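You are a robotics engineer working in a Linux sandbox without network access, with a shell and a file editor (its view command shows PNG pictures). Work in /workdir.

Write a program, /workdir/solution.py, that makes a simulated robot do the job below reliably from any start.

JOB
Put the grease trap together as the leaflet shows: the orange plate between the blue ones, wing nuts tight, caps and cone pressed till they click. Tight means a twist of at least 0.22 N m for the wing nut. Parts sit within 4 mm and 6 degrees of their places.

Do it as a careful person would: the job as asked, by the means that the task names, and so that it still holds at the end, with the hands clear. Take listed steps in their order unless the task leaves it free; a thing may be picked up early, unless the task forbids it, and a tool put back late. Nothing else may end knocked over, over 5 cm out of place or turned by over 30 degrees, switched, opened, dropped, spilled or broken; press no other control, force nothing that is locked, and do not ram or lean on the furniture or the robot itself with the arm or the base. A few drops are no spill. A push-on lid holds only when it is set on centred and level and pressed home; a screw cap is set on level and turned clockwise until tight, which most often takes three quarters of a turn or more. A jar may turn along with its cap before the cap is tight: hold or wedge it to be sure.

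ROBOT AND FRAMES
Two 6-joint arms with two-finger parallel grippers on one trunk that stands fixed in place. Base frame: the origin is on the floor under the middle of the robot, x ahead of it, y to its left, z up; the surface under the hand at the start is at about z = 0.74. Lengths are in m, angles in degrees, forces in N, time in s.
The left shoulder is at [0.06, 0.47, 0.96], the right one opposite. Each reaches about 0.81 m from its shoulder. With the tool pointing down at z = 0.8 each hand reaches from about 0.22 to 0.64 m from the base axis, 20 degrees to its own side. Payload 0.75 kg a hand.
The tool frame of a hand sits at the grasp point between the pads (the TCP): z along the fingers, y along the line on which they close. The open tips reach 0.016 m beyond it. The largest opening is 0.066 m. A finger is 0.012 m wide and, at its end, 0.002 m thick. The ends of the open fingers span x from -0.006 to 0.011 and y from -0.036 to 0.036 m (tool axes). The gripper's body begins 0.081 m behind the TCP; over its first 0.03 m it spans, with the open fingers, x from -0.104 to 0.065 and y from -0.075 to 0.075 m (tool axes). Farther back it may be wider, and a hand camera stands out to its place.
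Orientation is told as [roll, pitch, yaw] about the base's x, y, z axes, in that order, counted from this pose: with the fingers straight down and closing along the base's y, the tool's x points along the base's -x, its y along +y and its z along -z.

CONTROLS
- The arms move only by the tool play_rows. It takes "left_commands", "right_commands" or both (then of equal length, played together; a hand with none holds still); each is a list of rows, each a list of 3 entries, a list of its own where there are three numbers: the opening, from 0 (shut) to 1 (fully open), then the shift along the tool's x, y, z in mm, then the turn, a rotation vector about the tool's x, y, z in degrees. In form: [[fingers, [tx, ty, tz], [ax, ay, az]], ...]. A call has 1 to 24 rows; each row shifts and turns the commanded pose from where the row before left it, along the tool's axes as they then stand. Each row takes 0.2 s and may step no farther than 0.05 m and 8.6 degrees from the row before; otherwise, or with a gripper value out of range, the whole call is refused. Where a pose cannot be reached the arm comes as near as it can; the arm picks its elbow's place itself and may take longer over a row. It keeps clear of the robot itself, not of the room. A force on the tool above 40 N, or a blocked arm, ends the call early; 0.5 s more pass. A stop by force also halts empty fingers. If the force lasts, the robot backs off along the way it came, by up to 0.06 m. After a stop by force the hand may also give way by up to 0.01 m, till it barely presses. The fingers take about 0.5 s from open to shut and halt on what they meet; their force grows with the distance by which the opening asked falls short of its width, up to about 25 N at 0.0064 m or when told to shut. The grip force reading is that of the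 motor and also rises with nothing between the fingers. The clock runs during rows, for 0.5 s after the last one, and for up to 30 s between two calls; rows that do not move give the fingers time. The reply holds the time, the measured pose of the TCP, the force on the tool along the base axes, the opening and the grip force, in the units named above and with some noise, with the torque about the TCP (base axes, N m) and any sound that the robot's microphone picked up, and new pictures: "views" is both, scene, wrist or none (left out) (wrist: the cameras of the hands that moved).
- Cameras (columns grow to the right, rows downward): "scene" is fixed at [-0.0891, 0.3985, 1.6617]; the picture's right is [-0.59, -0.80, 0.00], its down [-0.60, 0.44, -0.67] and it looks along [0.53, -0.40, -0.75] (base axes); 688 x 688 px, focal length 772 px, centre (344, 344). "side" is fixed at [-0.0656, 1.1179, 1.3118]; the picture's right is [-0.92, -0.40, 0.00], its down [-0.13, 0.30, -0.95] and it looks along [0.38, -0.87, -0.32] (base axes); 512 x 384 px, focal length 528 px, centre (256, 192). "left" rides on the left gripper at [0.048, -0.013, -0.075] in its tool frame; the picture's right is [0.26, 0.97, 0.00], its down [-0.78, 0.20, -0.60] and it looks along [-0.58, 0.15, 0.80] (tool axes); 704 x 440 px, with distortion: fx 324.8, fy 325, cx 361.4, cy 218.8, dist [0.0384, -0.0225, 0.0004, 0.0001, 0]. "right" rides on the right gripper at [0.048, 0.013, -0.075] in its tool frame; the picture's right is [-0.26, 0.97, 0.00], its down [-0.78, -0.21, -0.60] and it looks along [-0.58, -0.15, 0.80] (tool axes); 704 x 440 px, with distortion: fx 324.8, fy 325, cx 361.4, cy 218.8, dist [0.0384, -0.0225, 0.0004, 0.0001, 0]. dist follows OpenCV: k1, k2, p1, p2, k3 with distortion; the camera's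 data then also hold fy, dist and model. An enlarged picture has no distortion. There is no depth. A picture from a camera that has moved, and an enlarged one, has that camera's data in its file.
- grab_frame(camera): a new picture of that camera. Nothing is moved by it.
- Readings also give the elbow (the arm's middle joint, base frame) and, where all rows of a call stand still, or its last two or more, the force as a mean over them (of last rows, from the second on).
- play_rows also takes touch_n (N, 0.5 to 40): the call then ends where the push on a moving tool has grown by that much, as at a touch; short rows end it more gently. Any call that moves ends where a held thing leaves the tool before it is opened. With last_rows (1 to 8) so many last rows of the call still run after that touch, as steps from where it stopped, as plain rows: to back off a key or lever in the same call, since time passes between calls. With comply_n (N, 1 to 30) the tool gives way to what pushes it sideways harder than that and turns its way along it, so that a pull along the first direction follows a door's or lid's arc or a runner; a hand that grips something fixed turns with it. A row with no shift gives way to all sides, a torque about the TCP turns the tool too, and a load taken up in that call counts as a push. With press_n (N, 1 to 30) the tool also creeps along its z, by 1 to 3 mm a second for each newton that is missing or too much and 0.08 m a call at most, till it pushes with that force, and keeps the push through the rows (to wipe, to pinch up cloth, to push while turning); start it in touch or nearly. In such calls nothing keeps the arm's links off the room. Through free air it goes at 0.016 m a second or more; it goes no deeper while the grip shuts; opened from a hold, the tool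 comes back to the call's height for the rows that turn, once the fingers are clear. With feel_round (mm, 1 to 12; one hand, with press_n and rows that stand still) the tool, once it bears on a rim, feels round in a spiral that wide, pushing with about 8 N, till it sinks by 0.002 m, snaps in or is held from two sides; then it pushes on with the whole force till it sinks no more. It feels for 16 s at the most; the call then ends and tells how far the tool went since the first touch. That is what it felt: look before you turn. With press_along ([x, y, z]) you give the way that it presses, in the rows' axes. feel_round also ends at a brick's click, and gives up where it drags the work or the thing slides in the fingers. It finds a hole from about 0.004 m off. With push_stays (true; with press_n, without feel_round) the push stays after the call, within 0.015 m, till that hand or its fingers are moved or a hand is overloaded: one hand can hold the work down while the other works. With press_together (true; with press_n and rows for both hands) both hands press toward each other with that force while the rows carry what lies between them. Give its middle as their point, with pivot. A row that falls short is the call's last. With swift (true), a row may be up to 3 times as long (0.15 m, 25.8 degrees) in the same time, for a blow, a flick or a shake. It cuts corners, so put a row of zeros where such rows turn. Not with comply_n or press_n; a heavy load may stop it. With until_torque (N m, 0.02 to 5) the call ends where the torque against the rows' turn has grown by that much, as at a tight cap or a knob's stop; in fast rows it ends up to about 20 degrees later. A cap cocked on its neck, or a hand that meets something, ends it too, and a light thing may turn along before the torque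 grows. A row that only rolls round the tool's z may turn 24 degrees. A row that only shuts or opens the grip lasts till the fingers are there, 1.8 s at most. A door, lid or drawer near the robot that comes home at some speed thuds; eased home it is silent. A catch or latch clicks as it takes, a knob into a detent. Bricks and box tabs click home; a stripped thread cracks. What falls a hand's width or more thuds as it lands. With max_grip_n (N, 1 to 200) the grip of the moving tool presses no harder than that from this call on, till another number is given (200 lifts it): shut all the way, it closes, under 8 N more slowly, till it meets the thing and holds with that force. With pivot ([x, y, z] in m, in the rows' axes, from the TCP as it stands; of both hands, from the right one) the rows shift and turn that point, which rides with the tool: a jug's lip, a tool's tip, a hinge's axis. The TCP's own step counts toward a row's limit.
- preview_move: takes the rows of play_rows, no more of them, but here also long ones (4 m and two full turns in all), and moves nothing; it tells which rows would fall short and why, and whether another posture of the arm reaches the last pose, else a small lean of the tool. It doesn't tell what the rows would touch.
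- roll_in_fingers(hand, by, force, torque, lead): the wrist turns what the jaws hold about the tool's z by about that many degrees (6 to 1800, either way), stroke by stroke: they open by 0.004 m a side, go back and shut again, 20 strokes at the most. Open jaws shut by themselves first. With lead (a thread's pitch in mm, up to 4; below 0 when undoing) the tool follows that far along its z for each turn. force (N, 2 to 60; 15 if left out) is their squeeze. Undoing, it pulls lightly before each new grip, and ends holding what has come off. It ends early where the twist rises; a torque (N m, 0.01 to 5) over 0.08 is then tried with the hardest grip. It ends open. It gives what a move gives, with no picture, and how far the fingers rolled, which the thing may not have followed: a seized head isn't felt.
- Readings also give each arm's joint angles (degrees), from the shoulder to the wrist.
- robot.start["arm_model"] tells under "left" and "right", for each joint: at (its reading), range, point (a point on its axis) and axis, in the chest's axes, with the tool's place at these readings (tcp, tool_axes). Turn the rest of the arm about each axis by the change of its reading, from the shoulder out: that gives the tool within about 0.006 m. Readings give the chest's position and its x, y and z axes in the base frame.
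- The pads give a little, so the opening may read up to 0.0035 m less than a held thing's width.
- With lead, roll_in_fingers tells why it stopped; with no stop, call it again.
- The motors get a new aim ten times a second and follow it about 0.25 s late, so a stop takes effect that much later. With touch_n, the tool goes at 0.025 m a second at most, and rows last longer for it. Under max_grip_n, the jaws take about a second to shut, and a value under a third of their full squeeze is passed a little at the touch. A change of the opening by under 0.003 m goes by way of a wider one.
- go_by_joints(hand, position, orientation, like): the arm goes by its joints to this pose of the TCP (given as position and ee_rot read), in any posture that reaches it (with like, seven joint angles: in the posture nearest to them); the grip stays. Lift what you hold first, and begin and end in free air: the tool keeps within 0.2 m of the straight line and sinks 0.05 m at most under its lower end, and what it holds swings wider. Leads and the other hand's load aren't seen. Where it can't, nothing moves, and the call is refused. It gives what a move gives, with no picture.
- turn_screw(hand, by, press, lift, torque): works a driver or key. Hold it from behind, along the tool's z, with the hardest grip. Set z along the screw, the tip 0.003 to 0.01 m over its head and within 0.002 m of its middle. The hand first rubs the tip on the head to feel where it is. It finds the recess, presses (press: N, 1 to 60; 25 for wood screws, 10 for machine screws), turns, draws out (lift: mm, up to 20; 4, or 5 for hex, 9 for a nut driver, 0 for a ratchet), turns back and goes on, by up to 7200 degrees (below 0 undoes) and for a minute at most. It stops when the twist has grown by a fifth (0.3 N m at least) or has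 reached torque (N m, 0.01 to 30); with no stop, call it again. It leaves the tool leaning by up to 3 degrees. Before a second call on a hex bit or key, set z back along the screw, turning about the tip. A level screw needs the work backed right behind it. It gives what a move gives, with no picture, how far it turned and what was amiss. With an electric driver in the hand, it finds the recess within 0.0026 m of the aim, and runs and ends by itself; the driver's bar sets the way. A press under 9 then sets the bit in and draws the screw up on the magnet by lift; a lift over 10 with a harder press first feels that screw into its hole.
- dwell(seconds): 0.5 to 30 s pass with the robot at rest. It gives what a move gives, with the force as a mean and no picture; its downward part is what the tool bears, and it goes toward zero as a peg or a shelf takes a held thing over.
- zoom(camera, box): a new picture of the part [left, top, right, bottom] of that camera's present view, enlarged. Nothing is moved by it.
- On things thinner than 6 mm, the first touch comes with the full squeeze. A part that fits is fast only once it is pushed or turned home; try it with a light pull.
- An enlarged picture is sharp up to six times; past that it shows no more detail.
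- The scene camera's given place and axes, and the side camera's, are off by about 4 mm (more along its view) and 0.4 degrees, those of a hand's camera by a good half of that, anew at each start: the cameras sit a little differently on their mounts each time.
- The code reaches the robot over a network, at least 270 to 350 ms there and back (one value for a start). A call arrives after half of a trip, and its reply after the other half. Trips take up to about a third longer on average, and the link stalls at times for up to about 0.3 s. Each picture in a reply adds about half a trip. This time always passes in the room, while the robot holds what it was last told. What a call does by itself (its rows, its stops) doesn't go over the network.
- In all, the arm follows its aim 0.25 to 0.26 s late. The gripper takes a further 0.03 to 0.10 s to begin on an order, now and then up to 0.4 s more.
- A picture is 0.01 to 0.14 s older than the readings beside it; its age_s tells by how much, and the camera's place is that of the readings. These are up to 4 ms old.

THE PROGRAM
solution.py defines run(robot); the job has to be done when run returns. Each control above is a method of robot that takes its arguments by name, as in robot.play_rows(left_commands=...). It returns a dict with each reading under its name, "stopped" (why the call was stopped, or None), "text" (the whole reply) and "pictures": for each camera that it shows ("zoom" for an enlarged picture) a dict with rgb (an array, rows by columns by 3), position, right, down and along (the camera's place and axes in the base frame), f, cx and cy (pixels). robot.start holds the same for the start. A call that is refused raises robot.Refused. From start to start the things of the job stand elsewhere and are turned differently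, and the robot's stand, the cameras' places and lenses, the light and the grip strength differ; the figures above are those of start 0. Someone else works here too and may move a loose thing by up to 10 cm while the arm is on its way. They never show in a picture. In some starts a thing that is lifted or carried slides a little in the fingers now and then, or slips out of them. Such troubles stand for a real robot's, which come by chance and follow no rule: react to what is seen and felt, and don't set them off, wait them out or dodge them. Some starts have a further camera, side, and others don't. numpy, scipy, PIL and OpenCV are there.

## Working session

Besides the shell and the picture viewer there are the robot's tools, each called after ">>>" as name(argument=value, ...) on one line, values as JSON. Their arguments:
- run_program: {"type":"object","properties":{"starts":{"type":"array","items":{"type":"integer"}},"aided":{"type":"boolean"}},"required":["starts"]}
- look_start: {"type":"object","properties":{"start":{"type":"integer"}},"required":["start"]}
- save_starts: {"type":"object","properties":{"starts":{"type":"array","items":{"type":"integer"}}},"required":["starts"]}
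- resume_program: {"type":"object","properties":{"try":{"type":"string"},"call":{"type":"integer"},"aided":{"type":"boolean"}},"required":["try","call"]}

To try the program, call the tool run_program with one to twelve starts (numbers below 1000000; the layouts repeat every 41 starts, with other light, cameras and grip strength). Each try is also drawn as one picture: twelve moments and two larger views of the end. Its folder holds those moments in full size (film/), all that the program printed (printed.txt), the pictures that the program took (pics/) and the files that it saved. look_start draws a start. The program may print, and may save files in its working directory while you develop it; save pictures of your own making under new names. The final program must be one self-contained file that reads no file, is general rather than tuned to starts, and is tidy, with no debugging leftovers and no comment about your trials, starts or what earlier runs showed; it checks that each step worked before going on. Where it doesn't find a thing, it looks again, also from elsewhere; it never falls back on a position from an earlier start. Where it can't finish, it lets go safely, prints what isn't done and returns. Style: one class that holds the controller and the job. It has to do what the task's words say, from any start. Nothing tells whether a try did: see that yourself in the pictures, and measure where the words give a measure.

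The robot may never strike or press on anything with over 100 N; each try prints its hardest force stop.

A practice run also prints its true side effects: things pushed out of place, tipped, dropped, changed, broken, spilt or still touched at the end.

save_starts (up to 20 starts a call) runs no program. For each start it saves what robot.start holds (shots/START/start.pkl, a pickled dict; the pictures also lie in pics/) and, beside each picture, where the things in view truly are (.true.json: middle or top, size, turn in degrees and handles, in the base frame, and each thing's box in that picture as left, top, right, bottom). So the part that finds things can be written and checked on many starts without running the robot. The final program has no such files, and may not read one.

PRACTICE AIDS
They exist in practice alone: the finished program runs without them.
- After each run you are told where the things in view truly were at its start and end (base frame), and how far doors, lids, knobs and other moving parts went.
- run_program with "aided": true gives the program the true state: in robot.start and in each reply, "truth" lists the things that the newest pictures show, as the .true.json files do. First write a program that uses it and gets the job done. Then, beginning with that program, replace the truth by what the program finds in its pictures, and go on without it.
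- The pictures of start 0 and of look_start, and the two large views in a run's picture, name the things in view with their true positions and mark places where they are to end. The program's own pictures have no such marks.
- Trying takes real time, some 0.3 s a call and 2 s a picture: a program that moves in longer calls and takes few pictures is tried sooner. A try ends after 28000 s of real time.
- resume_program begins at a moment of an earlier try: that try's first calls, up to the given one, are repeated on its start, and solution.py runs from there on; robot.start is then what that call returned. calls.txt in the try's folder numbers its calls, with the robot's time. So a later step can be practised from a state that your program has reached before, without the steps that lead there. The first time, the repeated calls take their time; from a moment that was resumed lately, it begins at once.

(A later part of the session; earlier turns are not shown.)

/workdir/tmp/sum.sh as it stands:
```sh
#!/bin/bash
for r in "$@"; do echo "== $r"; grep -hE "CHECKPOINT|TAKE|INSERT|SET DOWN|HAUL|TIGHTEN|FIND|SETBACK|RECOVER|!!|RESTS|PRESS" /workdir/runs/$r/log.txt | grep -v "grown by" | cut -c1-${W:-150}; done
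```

View /workdir/tmp/m.png

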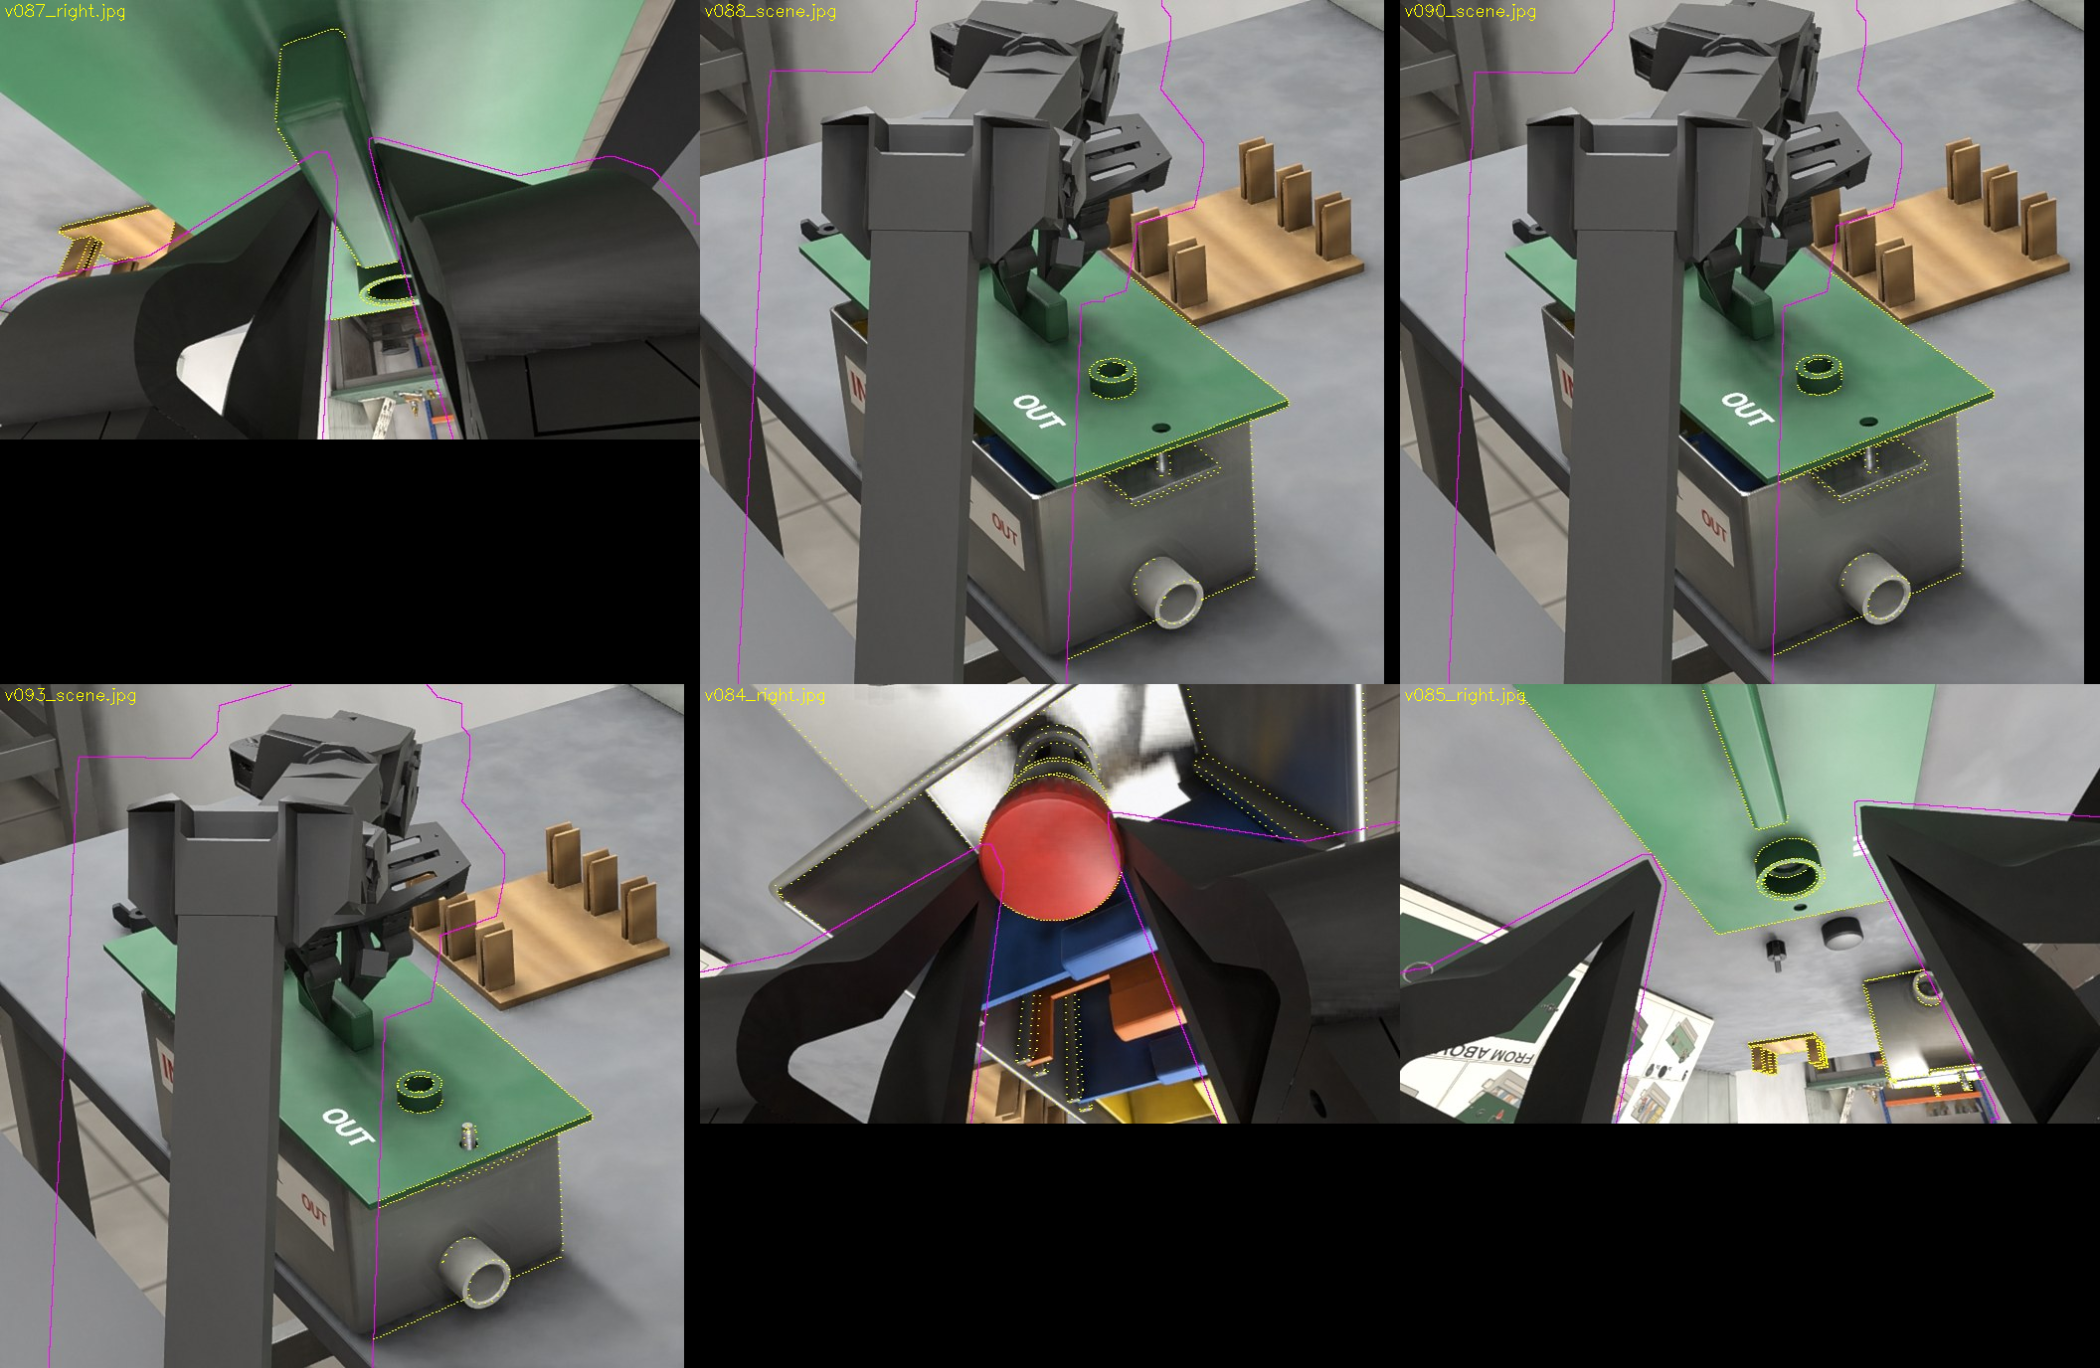

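```bash
cd /workdir; for r in runs/04[23]_start* runs/037_start*; do echo -n "$r: "; sed -n '/INSERT lid/,/RESTS\|SETBACK/p' $r/log.txt | head -120 | grep -E "  tank " | awk '{printf "%s %s %s %s%s | ",$5,$6,$7,$8,($NF=="WIDE"?" W":"")}' | cut -c1-170; sed -n '/INSERT lid/,/RESTS\|SETBACK/p' $r/log.txt | grep -c "free': False"; done; echo; for s in 76 77 82 83; do W=140 tmp/sum.sh 043_start$s | grep -v CHECKPOINT | grep -B4 -A7 SETBACK; echo; done
```

```text
runs/042_start72: ok m0.63 n92 s9 | ok m0.63 n87 s3 | ok m0.55 n57 s3 | ok m0.57 n90 s3 | ok m0.57 n56 s4 | ok m0.68 n94 s4 | 
24
runs/042_start73: ok m0.71 n208 s29 | ok m0.71 n201 s8 | 
10
runs/042_start74: ok m0.62 n93 s5 | ok m0.60 n87 s2 | 
10
runs/042_start75: ok m0.75 n201 s10 | ok m0.76 n208 s8 | 
11
runs/043_start76: ok m0.75 n204 s3 | ok m0.74 n210 s4 | 
8
runs/043_start77: ok m0.70 n191 s10 | ok m0.72 n189 s5 | 
8
runs/043_start78: ok m0.55 n94 s19 W | ok m0.51 n92 s15 | ok m0.49 n77 s19 | ok m0.54 n104 s16 | ok m0.51 n81 s14 | ok m0.52 n108 s14 | ok m0.52 n80 s12 | ok m0.53 n109 s13 | ok m0.52 n109
84
runs/043_start79: ok m0.60 n101 s11 | ok m0.58 n68 s10 | 
9
runs/043_start80: ok m0.72 n187 s4 | ok m0.73 n194 s2 | 
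11
runs/043_start81: ok m0.71 n213 s6 | ok m0.75 n208 s6 | 
9
runs/043_start82: ok m0.62 n143 s3 | ok m0.60 n132 s1 | 
10
runs/043_start83: ok m0.56 n106 s27 | ok m0.56 n84 s13 | ok m0.60 n78 s11 | ok m0.58 n84 s11 | 
15
runs/037_start68: ok m0.72 n207 s9 | ok m0.72 n203 s8 | 
10
runs/037_start69: 0
runs/037_start70: ok m0.61 n93 s8 | ok m0.61 n97 s8 | 
11
runs/037_start71: ok m0.76 n189 s7 | ok m0.76 n187 s7 | 
8

[730 t1447 r3076] INSERT vent
[749 t1475 r3143]   !! play_rows None {'heard': 'snap'}
[749 t1475 r3143] RESTS -0.9
[750 t1476 r3147]   !! play_rows None {'heard': 'pop'}
[754 t1481 r3157] SETBACK the vent hasn't clicked in
[755 t1483 r3160] RECOVER
[755 t1483 r3161] TAKE vent right tilt 10 cost 1.8
[764 t1498 r3186] INSERT vent
[779 t1518 r3238]   !! play_rows None {'heard': 'snap'}
[779 t1518 r3238] RESTS -0.3

[416 t756 r1516] INSERT lid
[436 t785 r1613] RESTS 1.3
[442 t794 r1631] TAKE nut in left tilt 0 cost 1.3
[453 t820 r1679] INSERT nut in
[457 t825 r1704] SETBACK the nut in has slid in the fingers
[458 t828 r1708] RECOVER
[459 t830 r1712] INSERT nut in
[472 t850 r1778]   !! play_rows stopped in row 4 (left hand): it sank and bears again, or is held from two sides; the commanded pose is now 
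[472 t850 r1778] PRESS 5 height 8.3 clicked {'cap'} [-1.1   1.3   1.1  -0.22 -0.13  0.04]
[474 t851 r1788] RESTS 8.1
[481 t865 r1829] TIGHTEN nut in
[526 t1009 r2162]   !! play_rows stopped in row 9 (left hand): the torque grew by the amount asked; the commanded pose is now the measured o
--
[569 t1099 r2372] TIGHTEN nut out
[613 t1240 r2705]   !! play_rows stopped in row 10 (right hand): the torque grew by the amount asked; the commanded pose is now the measured
[627 t1261 r2769] TAKE cone right tilt 35 cost 2.0
[634 t1275 r2796] INSERT cone
[645 t1300 r2867] SETBACK the cone has slid in the fingers
[646 t1303 r2872] RECOVER
[647 t1304 r2876] FIND {'cone'}
[656 t1335 r2925] TAKE cone right tilt 35 cost 1.6
[670 t1368 r2967] INSERT cone
[692 t1396 r3033]   !! play_rows None {'heard': 'snap'}
[692 t1396 r3033] RESTS 0.1
[697 t1404 r3047] TAKE vent right tilt 10 cost 1.5

[681 t1382 r3026] INSERT cone
[703 t1420 r3122]   !! play_rows None {'heard': 'snap'}
[703 t1420 r3122] RESTS 0.4
[704 t1421 r3125]   !! play_rows None {'heard': 'pop'}
[708 t1427 r3136] SETBACK the cone hasn't clicked in
[709 t1429 r3138] RECOVER
[709 t1429 r3138] TAKE cone right tilt 35 cost 1.5
[717 t1440 r3160] INSERT cone
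[735 t1463 r3222]   !! play_rows None {'heard': 'snap'}
[735 t1463 r3222] RESTS 0.3
[740 t1471 r3237] TAKE vent right tilt 10 cost 1.3
[749 t1490 r3267] INSERT vent
[769 t1523 r3348]   !! play_rows None {'heard': 'snap'}
[769 t1523 r3348] RESTS -0.5
[770 t1524 r3352]   !! play_rows None {'heard': 'pop'}
[774 t1529 r3362] SETBACK the vent hasn't clicked in
[775 t1532 r3365] RECOVER
[775 t1532 r3366] TAKE vent right tilt 0 cost 1.7
[782 t1544 r3390] INSERT vent
[799 t1566 r3444]   !! play_rows None {'heard': 'snap'}
[799 t1566 r3444] RESTS -1.5

== 043_start83
[2 t0 r7] FIND {'basket', 'baffle out', 'rack', 'weir', 'pipe', 'cap', 'cone', 'vent', 'nut out', 'baffle in', 'tank', 'lid', 'nut in'}
[48 t108 r213] SETBACK these can't be found: pipe
[49 t109 r215] RECOVER
[51 t109 r220] FIND {'pipe'}
[82 t182 r325] FIND bench [[-0.28, -0.697], [0.075, 0.653]]
[83 t184 r327] TAKE basket left tilt 0 cost 0.1
[90 t195 r345] SET DOWN basket left [0.41 0.31 0.74]
[103 t215 r377] TAKE pipe right tilt 10 cost 0.1
[116 t249 r423] SET DOWN pipe right [ 0.47 -0.27  0.74]
```

```bash
cd /workdir; cat tmp/cp.py; sed -n 60,205p src/e_vision.py; sed -n 1,98p src/g_core.py
```

```text
import sys; sys.path.insert(0,'/workdir/dev'); sys.path.insert(0,'/workdir/tmp')
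from lib import *
import lays
def load(f):
    J=V.GreaseTrapJob.__new__(V.GreaseTrapJob); J.__dict__.update(pickle.load(open(glob.glob('/workdir/runs/'+f+'*.pkl')[0],'rb'))); return J
        third = np.sum(rays[i] * planes[j, 2], 1) <= 0
        i, j = i[third], j[third]
        depth = volume[front[j]] / np.minimum(np.sum(rays[i] * sides[j].sum(1), 1), -1e-15)
        order = np.argsort(-depth)
        order = order[depth[order] < hit.depth[i[order]]]
        i, face = i[order], front[j[order]]
        hit.depth[i], hit.paint[i], hit.body[i] = depth[order], shape.paints[face], number
        hit.normal[i] = shape.normals[face] @ T[:3, :3].T
    return hit


def contour(view, shape, pose, others=(), count=500):
    """Points on the edges of a shape that the view shows, with the paint on either side."""
    points = apply(pose, shape.points)
    eye = view.pose[:3, 3]
    normals = shape.normals @ pose[:3, :3].T
    facing = np.sum(normals * (eye - points[shape.faces[:, 0]]), 1) > 0
    one, two = facing[shape.beside].T
    depth = (points - eye) @ view.pose[:3, 2]
    edges = np.flatnonzero(((one != two) | (one & shape.sharp)) & (depth[shape.ends].min(1) > 0.01))
    a, b = (project(view, points[shape.ends[edges, k]]) for k in (0, 1))
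    length = np.linalg.norm(b - a, axis=1) + 1e-9
    shown = length * ((np.maximum(a, b) > 0) & (np.minimum(a, b) < view.size)).all(1)
    total = np.cumsum(shown)
    marks = np.arange(1.0, total[-1] if len(total) else 0, max(3.0, np.minimum(shown, 700).sum() / (2 * count)))
    k = np.searchsorted(total, marks)
    share = (total[k] - marks) / length[k]
    ends = shape.ends[edges[k]]
    share = share / depth[ends[:, 1]] / (share / depth[ends[:, 1]] + (1 - share) / depth[ends[:, 0]])
    at = points[ends[:, 0]] + share[:, None] * (points[ends[:, 1]] - points[ends[:, 0]])
    pixel, across = project(view, at), (b - a)[k, ::-1] * [1, -1] / length[k, None]
    within = np.flatnonzero(((pixel > 4) & (pixel < view.size - 5)).all(1))
    within = within[view.blind[tuple(pixel[within].astype(int).T[::-1])] == 0]
    at, pixel, across, ends, share = (v[within] for v in (at, pixel, across, ends, share))
    hit = cast(view, [(shape, pose), *others], np.vstack([pixel - 0.6 * across, pixel + 0.6 * across]))
    n, own = len(at), (at - eye) @ view.pose[:3, 2]
    depth, paint, body = hit.depth.reshape(2, n), hit.paint.reshape(2, n), hit.body.reshape(2, n)
    slack = 0.0005 + 4 * own / view.f
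    seen = (depth > own - slack).all(0) & (body == 0).any(0)
    flush = ((np.sum(hit.normal[:n] * hit.normal[n:], 1) > 0.9) & (paint[0] == paint[1])
             & (depth < own + 3 * slack).all(0))
    keep = seen & ~flush
    return Record(at=at[keep], pixel=pixel[keep], across=across[keep], paint=paint[:, keep],
                  ends=ends[keep], share=share[keep], noise=np.hypot(0.6, SHAPE_ERROR * view.f / own[keep]))


def colours(rgb):
    """Log brightness and two log colour ratios."""
    r, g, b = np.moveaxis(np.log(np.asarray(rgb, np.float32) + 12), -1, 0)
    return np.stack([np.log(np.sum(rgb, -1) / 3 + 12), (r - g) * 0.707, (r + g - 2 * b) * 0.408], -1)


def crossings(view, line, reach):
    """For each contour point, the offsets (px) and merits of the picture's edges that cross its normal."""
    steps = np.arange(-reach - 2, reach + 3, dtype=np.float32)
    along = line.across[:, ::-1] * [1, -1]
    rgb = 0
    for side in (-2, 0, 2):
        grid = (line.pixel + side * along)[:, None] + steps[None, :, None] * line.across[:, None]
        rgb = rgb + cv2.remap(view.smooth, grid.astype(np.float32), None, cv2.INTER_LINEAR,
                              borderMode=cv2.BORDER_REPLICATE) / 3
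    slope, level = rgb[:, 2:] - rgb[:, :-2], (rgb[:, 2:] + rgb[:, :-2]) / 2
    change = colours(level + slope / 2) - colours(level - slope / 2)
    expected = colours(PAINTS[line.paint[1]]) - colours(PAINTS[line.paint[0]])
    hue = np.linalg.norm(expected[:, 1:], axis=1)[:, None]
    tint = np.maximum(np.einsum("nlc,nc->nl", change[..., 1:], expected[:, 1:]) / (hue + 1e-6), 0)
    light = change[..., 0]
    grey = np.where(np.abs(expected[:, :1]) > 0.45, np.maximum(light * np.sign(expected[:, :1]), 0), np.abs(light))
    strength = np.where(hue > 0.25, tint + np.minimum(np.abs(light), 3 * tint), grey)
    steepness = np.linalg.norm(slope, axis=2)
    low, mid, high = steepness[:, :-2], steepness[:, 1:-1], steepness[:, 2:]
    merit = np.where((mid > low) & (mid >= high), strength[:, 1:-1], 0)
    grid = (line.pixel[:, None] + steps[None, 2:-2, None] * line.across[:, None]).astype(np.float32)
    merit[cv2.remap(view.blind, grid, None, cv2.INTER_NEAREST) > 0] = 0
    offset = steps[2:-2] + np.clip((high - low) / (2 * (2 * mid - low - high) + 1e-9), -0.5, 0.5)
    merit = merit ** 2 / (merit ** 2 + np.where(hue > 0.25, 0.15, 0.07) ** 2)
    return offset, merit


def leverage(view, line, pivot):
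    """Pixels that each contour point moves along its normal for a shift and turn about the pivot."""
    local = apply(inv(view.pose), line.at)
    pull = np.c_[line.across, -np.sum(line.across * local[:, :2], 1) / local[:, 2]] * view.f / local[:, 2:]
    pull = pull @ view.pose[:3, :3].T
    return np.c_[pull, np.cross(line.at - pivot, pull)]


def scatter_search(gain, merit, start, width):
    """The best of many trial steps, drawn ever closer round the leading ones."""
    random = np.random.default_rng(0)
    pick = np.linspace(0, len(gain) - 1, min(len(gain), 350)).astype(int)
    gain, reach = gain[pick], merit.shape[1] // 2
    trials = random.standard_normal((2500, len(start))) * width
    trials[0] = 0
    scale = max(np.sqrt(np.mean(np.sum(gain ** 2, 1))) * width, 1.0)
    shape = np.linalg.cholesky(np.linalg.inv(gain.T @ gain / len(gain) + np.eye(len(start)) * (scale / width) ** 2 / 9))
    for blur in np.geomspace(max(scale / 5, 1.5), 1.2, 5):
        span = int(2.5 * blur)
        table = np.zeros((len(pick), 2 * (reach + span) + 3), np.float32)
        for k in range(-span, span + 1):
            part = table[:, 1 + span + k:1 + span + k + merit.shape[1]]
            np.maximum(part, merit[pick] * math.exp(-0.5 * (k / blur) ** 2), out=part)
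        column = np.clip(np.rint(trials @ gain.T).astype(int) + reach + span + 1, 0, table.shape[1] - 1)
        score = table[np.arange(len(pick)), column].mean(1) - 0.004 * np.sum((start + trials) ** 2, 1)
        best = trials[np.argsort(-score)[:40]]
        scatter = random.standard_normal((1200, len(start))) @ shape.T * blur * 0.7
        trials = np.vstack([best, np.repeat(best, 30, 0) + scatter])
    return best[0]


def fit(views, shape, guess, root, others=(), pivot=None, rounds=3):
    """The pose near `guess` at which the shape's edges lie on those of the pictures.

    `root` is the root of the guess's covariance about the pivot. The result holds the pose, the share
    of edge points that found an edge (match), their number, and what the pictures tell (information).
    """
    pivot = guess[:3, 3] if pivot is None else pivot
    root = root[:, np.abs(root).sum(0) > 0]
    z = np.zeros(root.shape[1])
    result = Record(pose=guess, match=0.0, count=0, information=np.zeros((6, 6)), step=np.zeros(6))
    for stage in range(rounds):
        pose = twist(root @ z, pivot) @ guess
        lines = [(v, contour(v, shape, pose, others)) for v in views]
        lines = [(v, line) for v, line in lines if len(line.at)]
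        if sum(len(line.at) for _, line in lines) < 12:
            return result
        lever = np.vstack([leverage(v, line, pivot + root[:3] @ z) for v, line in lines])
        gain = lever @ root
        width = 1.0 if stage == 0 else 0.25
        search = stage < rounds - 1
        reach = int(np.clip(2.6 * width * np.sqrt(np.mean(np.sum(gain ** 2, 1))), 6, 110)) if search else 6
        offset, merit = (np.vstack(v) for v in zip(*[crossings(v, line, reach) for v, line in lines]))
        step = scatter_search(gain, merit, z, width) if search else np.zeros_like(z)
        rows, noise = np.arange(len(gain)), np.concatenate([line.noise for _, line in lines])
        for blur in (2.0, 1.6, 1.3, 1.1, 1.0, 1.0):
            miss = offset - (gain @ step)[:, None]
            vote = merit * np.exp(-0.5 * (miss / (2.1 * noise[:, None] * blur)) ** 2)
            best = vote.argmax(1)
            weight = vote[rows, best] / (noise ** 2 * max(1.0, len(gain) / 100))
            normal = gain.T * weight @ gain + np.eye(len(z))
            step = step + np.linalg.solve(normal, gain.T @ (weight * miss[rows, best]) - (z + step))
        z = z + step
        result = Record(pose=twist(root @ z, pivot) @ guess, match=float(vote[rows, best].mean()), count=len(gain),
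                        information=lever.T * weight @ lever, step=root @ z)
    return result

# ---------------------------------------------------------------- the controller

PATIENCE = 30


class Setback(Exception):
    """A step did not come off."""
    weight = 2


class Bump(Setback):
    """A hand has run into something."""
    weight = 6


class GreaseTrapJob:
    """The controller and the job.

    One Kalman filter holds the errors of the arms' readings and of the poses of the cameras and things.
    `tool` is where a hand truly is, `read` what its motors tell and `aim` what they were told.
    """

    def __init__(self, robot):
        self.robot = robot
        self.state, self.cov = np.zeros(0), np.zeros((0, 0))
        self.bodies, self.lenses, self.arms = {}, {}, {}
        for name, picture in robot.start["pictures"].items():
            self.lenses[name] = view_of(picture)
        for name in self.lenses.keys() - set(HANDS):
            self.add(name + " camera", self.lenses[name].pose, spread([0.004, 0.004, 0.007], 0.4))
        for hand in HANDS:
            read = self.read_pose(robot.start, hand)
            mount = inv(read) @ self.lenses[hand].pose
            self.arms[hand] = Record(read=read, aim=read, bias=np.zeros(6), grip=1.0, adrift=True, mount=mount,
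                                     rows=self.enrol(ARM_ERROR), local=self.enrol(LOCAL_ERROR),
                                     mount_known=False, calibrated=False, parked=False)
            self.add(hand + " camera", mount, spread([0.0025, 0.0025, 0.003], 0.25), hand)
        self.take_readings(robot.start)
        for name in THINGS:
            self.add(name, UPRIGHT, FIND_ERROR)
        self.lost, self.fallen, self.refuted = set(THINGS), {}, []
        self.threaded, self.clicked, self.seated = set(), set(), set()
        self.bench, self.way, self.hauled, self.plan = None, None, False, None

    # ------------------------------------------------------------ the filter

    def enrol(self, root):
        """Adds unknowns to the filter and returns their rows."""
        n = len(self.state)
        self.state, self.cov = np.r_[self.state, np.zeros(len(root))], block_diag(self.cov, root @ root.T)
        return np.arange(n, len(self.state))

    def add(self, name, place, root, holder=None):
        """Enters a body afresh, at a place on its holder or in the room."""
        rows = self.bodies[name].rows if name in self.bodies else self.enrol(root)
        self.cov[rows], self.cov[:, rows] = 0, 0
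        self.bodies[name] = Record(place=place, holder=holder, rows=rows)
        self.doubt(name, root)

    def doubt(self, name, root):
        """Widens a body's uncertainty, along its own axes."""
        rows = self.bodies[name].rows
        self.cov[np.ix_(rows, rows)] += root @ root.T

    def arm_errors(self, hand, q):
        """Errors of the joint readings (degrees), and a further shift and turn of the tool."""
        arm = self.arms[hand]
        x = self.state[arm.rows]
        flex = np.r_[0, x[6:10], 0] * weight_torques(chain(hand, q))
        return np.degrees(x[:6] + flex), self.state[arm.local] + np.r_[x[10:], 0, 0, 0]

    def tool(self, hand):
        q = self.arms[hand].q
        offsets, rest = self.arm_errors(hand, q)
        pose = chain(hand, q + offsets).tool
        return twist(rest, pose[:3, 3]) @ pose

    def readings_for(self, hand, tool):
        offsets, rest = self.arm_errors(hand, joints_for(hand, tool))
        return joints_for(hand, twist(-rest, tool[:3, 3]) @ tool) - offsets

    def pose(self, name):
        if name in HANDS:
            return self.tool(name)
        body = self.bodies[name]
        return self.pose(body.holder) @ body.place if body.holder else body.place

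    def layout(self):
        return {name: self.pose(name) for name in THINGS if not {name, self.bodies[name].holder} & self.lost}

    def held_by(self, hand):
        return next((name for name in SEATS if self.bodies[name].holder == hand), None)

    def gain(self, name, pivot):
        """How the filter's unknowns shift and turn a hand or body about the pivot."""
        gain = np.zeros((6, len(self.state)))
        if name in HANDS:
            arm = self.arms[name]
```

```bash
cd /workdir; grep -B7 -A3 "'pop'" runs/043_start76/log.txt runs/043_start82/log.txt | cut -d- -f2- | cut -c1-190; echo; grep -A3 "'snap'" runs/043_start{79,80,81,83}/log.txt | grep drive | cut -d- -f2- | cut -c1-190; grep -h -B6 -A3 -i "force on\|blocked\|above 40" runs/043_start76/log.txt | cut -c1-220
```

```text
[745 t1470 r3126]  drive r  1 to [ 0.43 -0.07  0.89] miss [ 0.4  -0.2  -0.04] [-0.3  0.3  0. ] F [ 3.4  4.1 -2.4] op 35.2 {'free': False}
[746 t1471 r3130]  drive r  1 to [ 0.43 -0.07  0.89] miss [0.29 0.01 3.07] [-0.2  0.3  0.2] F [8.3 7.6 0.3] op 35.2 {'free': False}
[747 t1472 r3134]  drive r  1 to [ 0.43 -0.07  0.89] miss [ 0.08 -0.28  1.64] [-0.1  0.1  0.1] F [ 9.8 11.5 -0.5] op 35.2 {'free': False}
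[748 t1473 r3138]  drive r  1 to [ 0.43 -0.07  0.88] miss [ 0.37 -0.08  3.15] [ 0.   0.  -0.2] F [1.3 1.  5.1] op 35.2 {'free': False}
[749 t1475 r3143]   !! play_rows None {'heard': 'snap'}
[749 t1475 r3143]  drive r  1 to [ 0.43 -0.07  0.88] miss [-0.5   0.23 -0.09] [-0.4  0.   0.2] F [-6.1 -3.6  8.2] op 35.2 {'rest': 2, 'free': False, 'push': [0, 0, -6]}
[749 t1475 r3143] RESTS -0.9
runs/043_start76/log.txt:[750 t1476 r3147]   !! play_rows None {'heard': 'pop'}
[750 t1476 r3147]  drive r  1 to [ 0.43 -0.07  0.88] miss [ 0.42 -0.13  2.07] [-0.   0.1  0.1] F [-6.8 -6.6 -2.4] op 35.2 {'free': False}
[751 t1477 r3150]  opening 43.6 [44.0]
[752 t1479 r3153]  drive r  4 to [ 0.43 -0.07  0.91] miss [ 0.23 -0.58 -0.41] [-0. -0.  0.] F [ 2.2  2.2 -5.1] op 44.0 
-
[699 t1415 r3105]  drive r  1 to [0.38 0.11 0.92] miss [ 0.   -0.46  4.89] [ 0.2 -0.2  0.1] F [-3.1 -4.9  1.5] op 50.1 {'free': False}
[700 t1416 r3109]  drive r  1 to [0.38 0.11 0.92] miss [ 0.13 -0.49  3.88] [ 0.2 -0.2  0. ] F [2.3 3.8 3.9] op 50.1 {'free': False}
[701 t1417 r3113]  drive r  1 to [0.38 0.11 0.91] miss [ 0.04 -0.49  5.58] [ 0.2 -0.2  0. ] F [-1.2 -3.1  2.6] op 50.1 {'free': False}
[702 t1418 r3117]  drive r  1 to [0.38 0.11 0.91] miss [ 0.23 -0.31  3.83] [ 0.2 -0.2  0. ] F [1.5 2.2 3. ] op 50.1 {'free': False}
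[703 t1420 r3122]   !! play_rows None {'heard': 'snap'}
[703 t1420 r3122]  drive r  1 to [0.38 0.11 0.91] miss [0.13 0.3  0.51] [ 0.  -0.   0.1] F [ 8.5 15.8  6.8] op 50.1 {'rest': 2, 'free': False, 'push': [0, 0, -6]}
[703 t1420 r3122] RESTS 0.4
runs/043_start82/log.txt:[704 t1421 r3125]   !! play_rows None {'heard': 'pop'}
[704 t1421 r3125]  drive r  1 to [0.38 0.11 0.91] miss [-0.51 -0.35  1.82] [-0.3  0.1  0.1] F [-3.4 -6.6 -4. ] op 49.9 {'free': False}
[705 t1422 r3129]  opening 60.0 [60.2]
[706 t1425 r3132]  drive r  6 to [0.38 0.11 0.95] miss [-0.33 -0.4   2.93] [ 0.  -0.2  0.3] F [-0.4  0.9 -6.4] op 60.2 
-
[765 t1517 r3330]  drive r  1 to [ 0.38 -0.07  0.89] miss [ 0.76 -0.1  -0.24] [ 0.3 -0.   0.2] F [3.7 4.5 2.7] op 34.6 {'free': False}
[766 t1519 r3334]  drive r  1 to [ 0.38 -0.07  0.88] miss [ 0.55 -0.04  2.21] [ 0.  -0.2  0.1] F [0.5 0.2 3.7] op 34.6 {'free': False}
[767 t1520 r3338]  drive r  1 to [ 0.38 -0.07  0.88] miss [ 0.56 -0.04  3.03] [ 0.  -0.2  0.1] F [1.3 2.5 5.7] op 34.6 {'free': False}
[768 t1521 r3343]  drive r  1 to [ 0.38 -0.07  0.88] miss [ 0.11 -0.1   0.8 ] [ 0.1 -0.  -0. ] F [ 2.4  3.1 11.3] op 34.6 {'rest': 2, 'free': False, 'push': [0, 0, -6]}
[769 t1523 r3348]   !! play_rows None {'heard': 'snap'}
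[769 t1523 r3348]  drive r  1 to [ 0.38 -0.07  0.88] miss [0.73 0.35 0.49] [ 0.3  0.3 -0.5] F [-6.1 -9.2 12.1] op 34.6 {'rest': 2, 'free': False, 'push': [0, 0, -10]}
[769 t1523 r3348] RESTS -0.5
runs/043_start82/log.txt:[770 t1524 r3352]   !! play_rows None {'heard': 'pop'}
[770 t1524 r3352]  drive r  1 to [ 0.38 -0.07  0.88] miss [0.09 0.19 1.8 ] [-0.1  0.   0. ] F [-4.1 -4.9 -2. ] op 34.6 {'free': False}
[771 t1526 r3355]  opening 43.6 [43.8]
[772 t1528 r3358]  drive r  5 to [ 0.38 -0.07  0.91] miss [ 0.84 -0.1   1.6 ] [ 0.  -0.1  0.1] F [ 0.  -0.5 -4.9] op 43.8 

[438 t807 r1647]  drive r  1 to [ 0.38 -0.07  0.84] miss [-0.3 -0.3  1.1] [ 0.   0.  -0.1] F [-4.  -4.8 13.3] op 39.0 {'rest': 2, 'free': False, 'push': [0, 0, -6]}
[439 t808 r1651]  drive r  1 to [ 0.38 -0.07  0.84] miss [-0.1  0.1 -0.1] [0. 0. 0.] F [4.  5.4 0.5] op 39.0 {'free': False}
[703 t1391 r3103]  drive r  1 to [0.37 0.11 0.91] miss [0.21 0.1  0.4 ] [0.1 0.1 0.1] F [1.5 1.9 6.5] op 51.0 {'rest': 2, 'free': False, 'push': [0, 0, -6]}
[704 t1392 r3107]  drive r  1 to [0.37 0.11 0.91] miss [-0.1  0.3 -0.1] [-0.  -0.   0.1] F [ 3.6  9.5 -0.9] op 51.0 {'free': False}
[736 t1448 r3216]  drive r  1 to [ 0.38 -0.07  0.89] miss [0.2  0.02 0.51] [ 0.1 -0.2  0.1] F [ 3.5  3.6 13.5] op 34.6 {'rest': 2, 'free': False, 'push': [0, 0, -6]}
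[737 t1449 r3220]  drive r  1 to [ 0.38 -0.07  0.89] miss [-0.1   0.09 -0.  ] [0.1 0.1 0. ] F [ 1.4  0.7 -2.6] op 34.6 {'free': False}
[406 t740 r1356]  drive r  1 to [ 0.38 -0.07  0.84] miss [-0.2  -0.59  0.59] [-0.1  0.  -0. ] F [ 1.4  3.1 13.3] op 38.5 {'rest': 2, 'free': False, 'push': [0, 0, -6]}
[407 t741 r1362]  drive r  1 to [ 0.38 -0.07  0.84] miss [0.  0.1 0.1] [0. 0. 0.] F [ 1.7  1.6 -1. ] op 38.5 {'free': False}
[685 t1354 r2874]  drive r  1 to [0.37 0.11 0.91] miss [ 0.29 -0.41  1.17] [ 0.1 -0.4  0.4] F [3.4 7.8 3.9] op 50.8 {'free': False}
[686 t1355 r2878]  drive r  1 to [0.37 0.11 0.91] miss [ 0.18 -0.41  2.06] [-0.1 -0.2 -0. ] F [-3.5 -9.5  0.1] op 50.8 {'free': False}
[721 t1429 r3013]  drive r  1 to [ 0.37 -0.07  0.88] miss [ 1.11 -0.54  0.48] [ 0.1 -0.2 -0.1] F [ 4.8  5.6 10.2] op 34.8 {'free': False}
[722 t1430 r3017]  drive r  1 to [ 0.38 -0.07  0.89] miss [-0.1  0.  -0. ] [-0.  0. -0.] F [1.1 1.6 3.5] op 34.8 {'free': False}
[414 t747 r1541]  drive r  1 to [ 0.39 -0.07  0.84] miss [ 0.19 -0.4   0.71] [ 0.   0.1 -0.1] F [-1.9 -0.7 11.4] op 39.0 {'rest': 2, 'free': False, 'push': [0, 0, -6]}
[415 t748 r1546]  drive r  1 to [ 0.39 -0.07  0.84] miss [ 0.4 -0.3  0.3] [0. 0. 0.] F [-3.2 -4.3 -2.2] op 39.0 {'free': False}
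[667 t1319 r3023]  drive r  1 to [0.39 0.11 0.91] miss [0.5  0.3  0.91] [ 0.  0. -0.] F [ 7.4 13.   9.7] op 50.9 {'rest': 2, 'free': False, 'push': [0, 0, -6]}
[668 t1320 r3027]  drive r  1 to [0.39 0.11 0.91] miss [ 0.11 -0.1   0.1 ] [-0.  -0.1 -0.1] F [ 1.7  2.2 -3. ] op 50.9 {'free': False}
[699 t1382 r3160]  drive r  1 to [ 0.39 -0.07  0.89] miss [ 0.26  0.11 -0.2 ] [ 0.8  0.7 -0.9] F [ 2.5  1.  14.3] op 34.3 {'rest': 2, 'free': False, 'push': [0, 0, -10]}
[700 t1384 r3165]  drive r  1 to [ 0.39 -0.07  0.89] miss [-0.   -0.19  0.11] [-0.   0.1 -0. ] F [-0.8 -1.9 -3.5] op 34.3 {'free': False}
[462 t883 r1810]  drive r  1 to [ 0.38 -0.08  0.84] miss [-0.59 -0.62  0.52] [-0.2  0.   0.4] F [-3.  -3.4 11.6] op 38.8 {'rest': 2, 'free': False, 'push': [0, 0, -6]}
[463 t884 r1815]  drive r  1 to [ 0.38 -0.08  0.84] miss [-0.09  0.1   0.2 ] [-0.  -0.  -0.1] F [-1.  -0.5 -1.5] op 38.8 {'free': False}
[732 t1480 r3227]  drive r  1 to [0.37 0.11 0.91] miss [-0.24 -0.6   1.  ] [-0.1  0.3  0.1] F [-1.  -3.2 10.7] op 50.3 {'rest': 2, 'free': False, 'push': [0, 0, -6]}
[733 t1481 r3231]  drive r  1 to [0.37 0.11 0.91] miss [-0.09 -0.2   0.21] [-0.1 -0.1  0. ] F [-0.8 -2.  -2.2] op 50.3 {'free': False}
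[763 t1535 r3338]  drive r  1 to [ 0.38 -0.07  0.88] miss [ 0.28 -0.19  1.  ] [ 0.1  0.1 -0.1] F [-2.7 -4.7 10.9] op 34.2 {'rest': 2, 'free': False, 'push': [0, 0, -6]}
[764 t1536 r3343]  drive r  1 to [ 0.38 -0.07  0.88] miss [0.01 0.09 0.22] [-0.1 -0.  -0. ] F [1.2 1.3 0.8] op 34.2 {'free': False}
[146 t292 r489]  drive r  1 to [ 0.56 -0.2   0.86] miss [-0.29  0.26 -3.21] [-0.3  0.  -0.2] F [ 8.   2.7 -4.4] op 17.2 
[147 t293 r491]  drive r  1 to [ 0.56 -0.2   0.86] miss [-0.39  1.24  1.1 ] [ 0.1  0.2 -0.1] F [ 4.   2.  -4.8] op 17.2 
[148 t294 r492]  drive r  1 to [ 0.56 -0.2   0.86] miss [-0.19  0.86  0.77] [ 0.1 -0.2 -0.1] F [12.1  4.4 -1. ] op 17.2 
[149 t295 r494]  opening 0 [2.8, 3.0]
[150 t298 r500]  drive l 10 to [ 0.56 -0.01  0.87] miss [ -1.64   0.28 -12.14] [ 0.8 -0.1 -0. ] F [12.7 -8.  -9.8] op 2.8 {'free': False}
[150 t298 r500]  drive r 10 to [ 0.56 -0.2   0.88] miss [ -3.12   0.89 -12.5 ] [-0.5  1.  -0.1] F [  0.7   3.  -15.5] op 3.0 {'free': False}
[151 t300 r503]   !! play_rows stopped in row 5 (left hand): the force on the tool passed its limit at 40 N (the readings are from after the stop); the commanded pose is now the measured one {}
[154 t305 r512]  drive l 10 to [0.54 0.01 0.87] miss [ -1.62  -1.21 -13.04] [ 0.7 -0.2 -0.1] F [ 22.8 -16.8 -13.6] op 2.8 {'free': False}
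[154 t305 r512]  drive r 10 to [ 0.54 -0.18  0.88] miss [ -3.53  -0.93 -13.5 ] [-0.7  1.1 -0.1] F [ 14.3   7.3 -11.8] op 2.6 {'free': False}
[155 t307 r516]  drive l  4 to [0.51 0.03 0.87] miss [ -2.03   0.11 -12.36] [ 0.4 -0.4  0.1] F [ 17.4 -13.9 -13. ] op 2.9 {'free': False}
```

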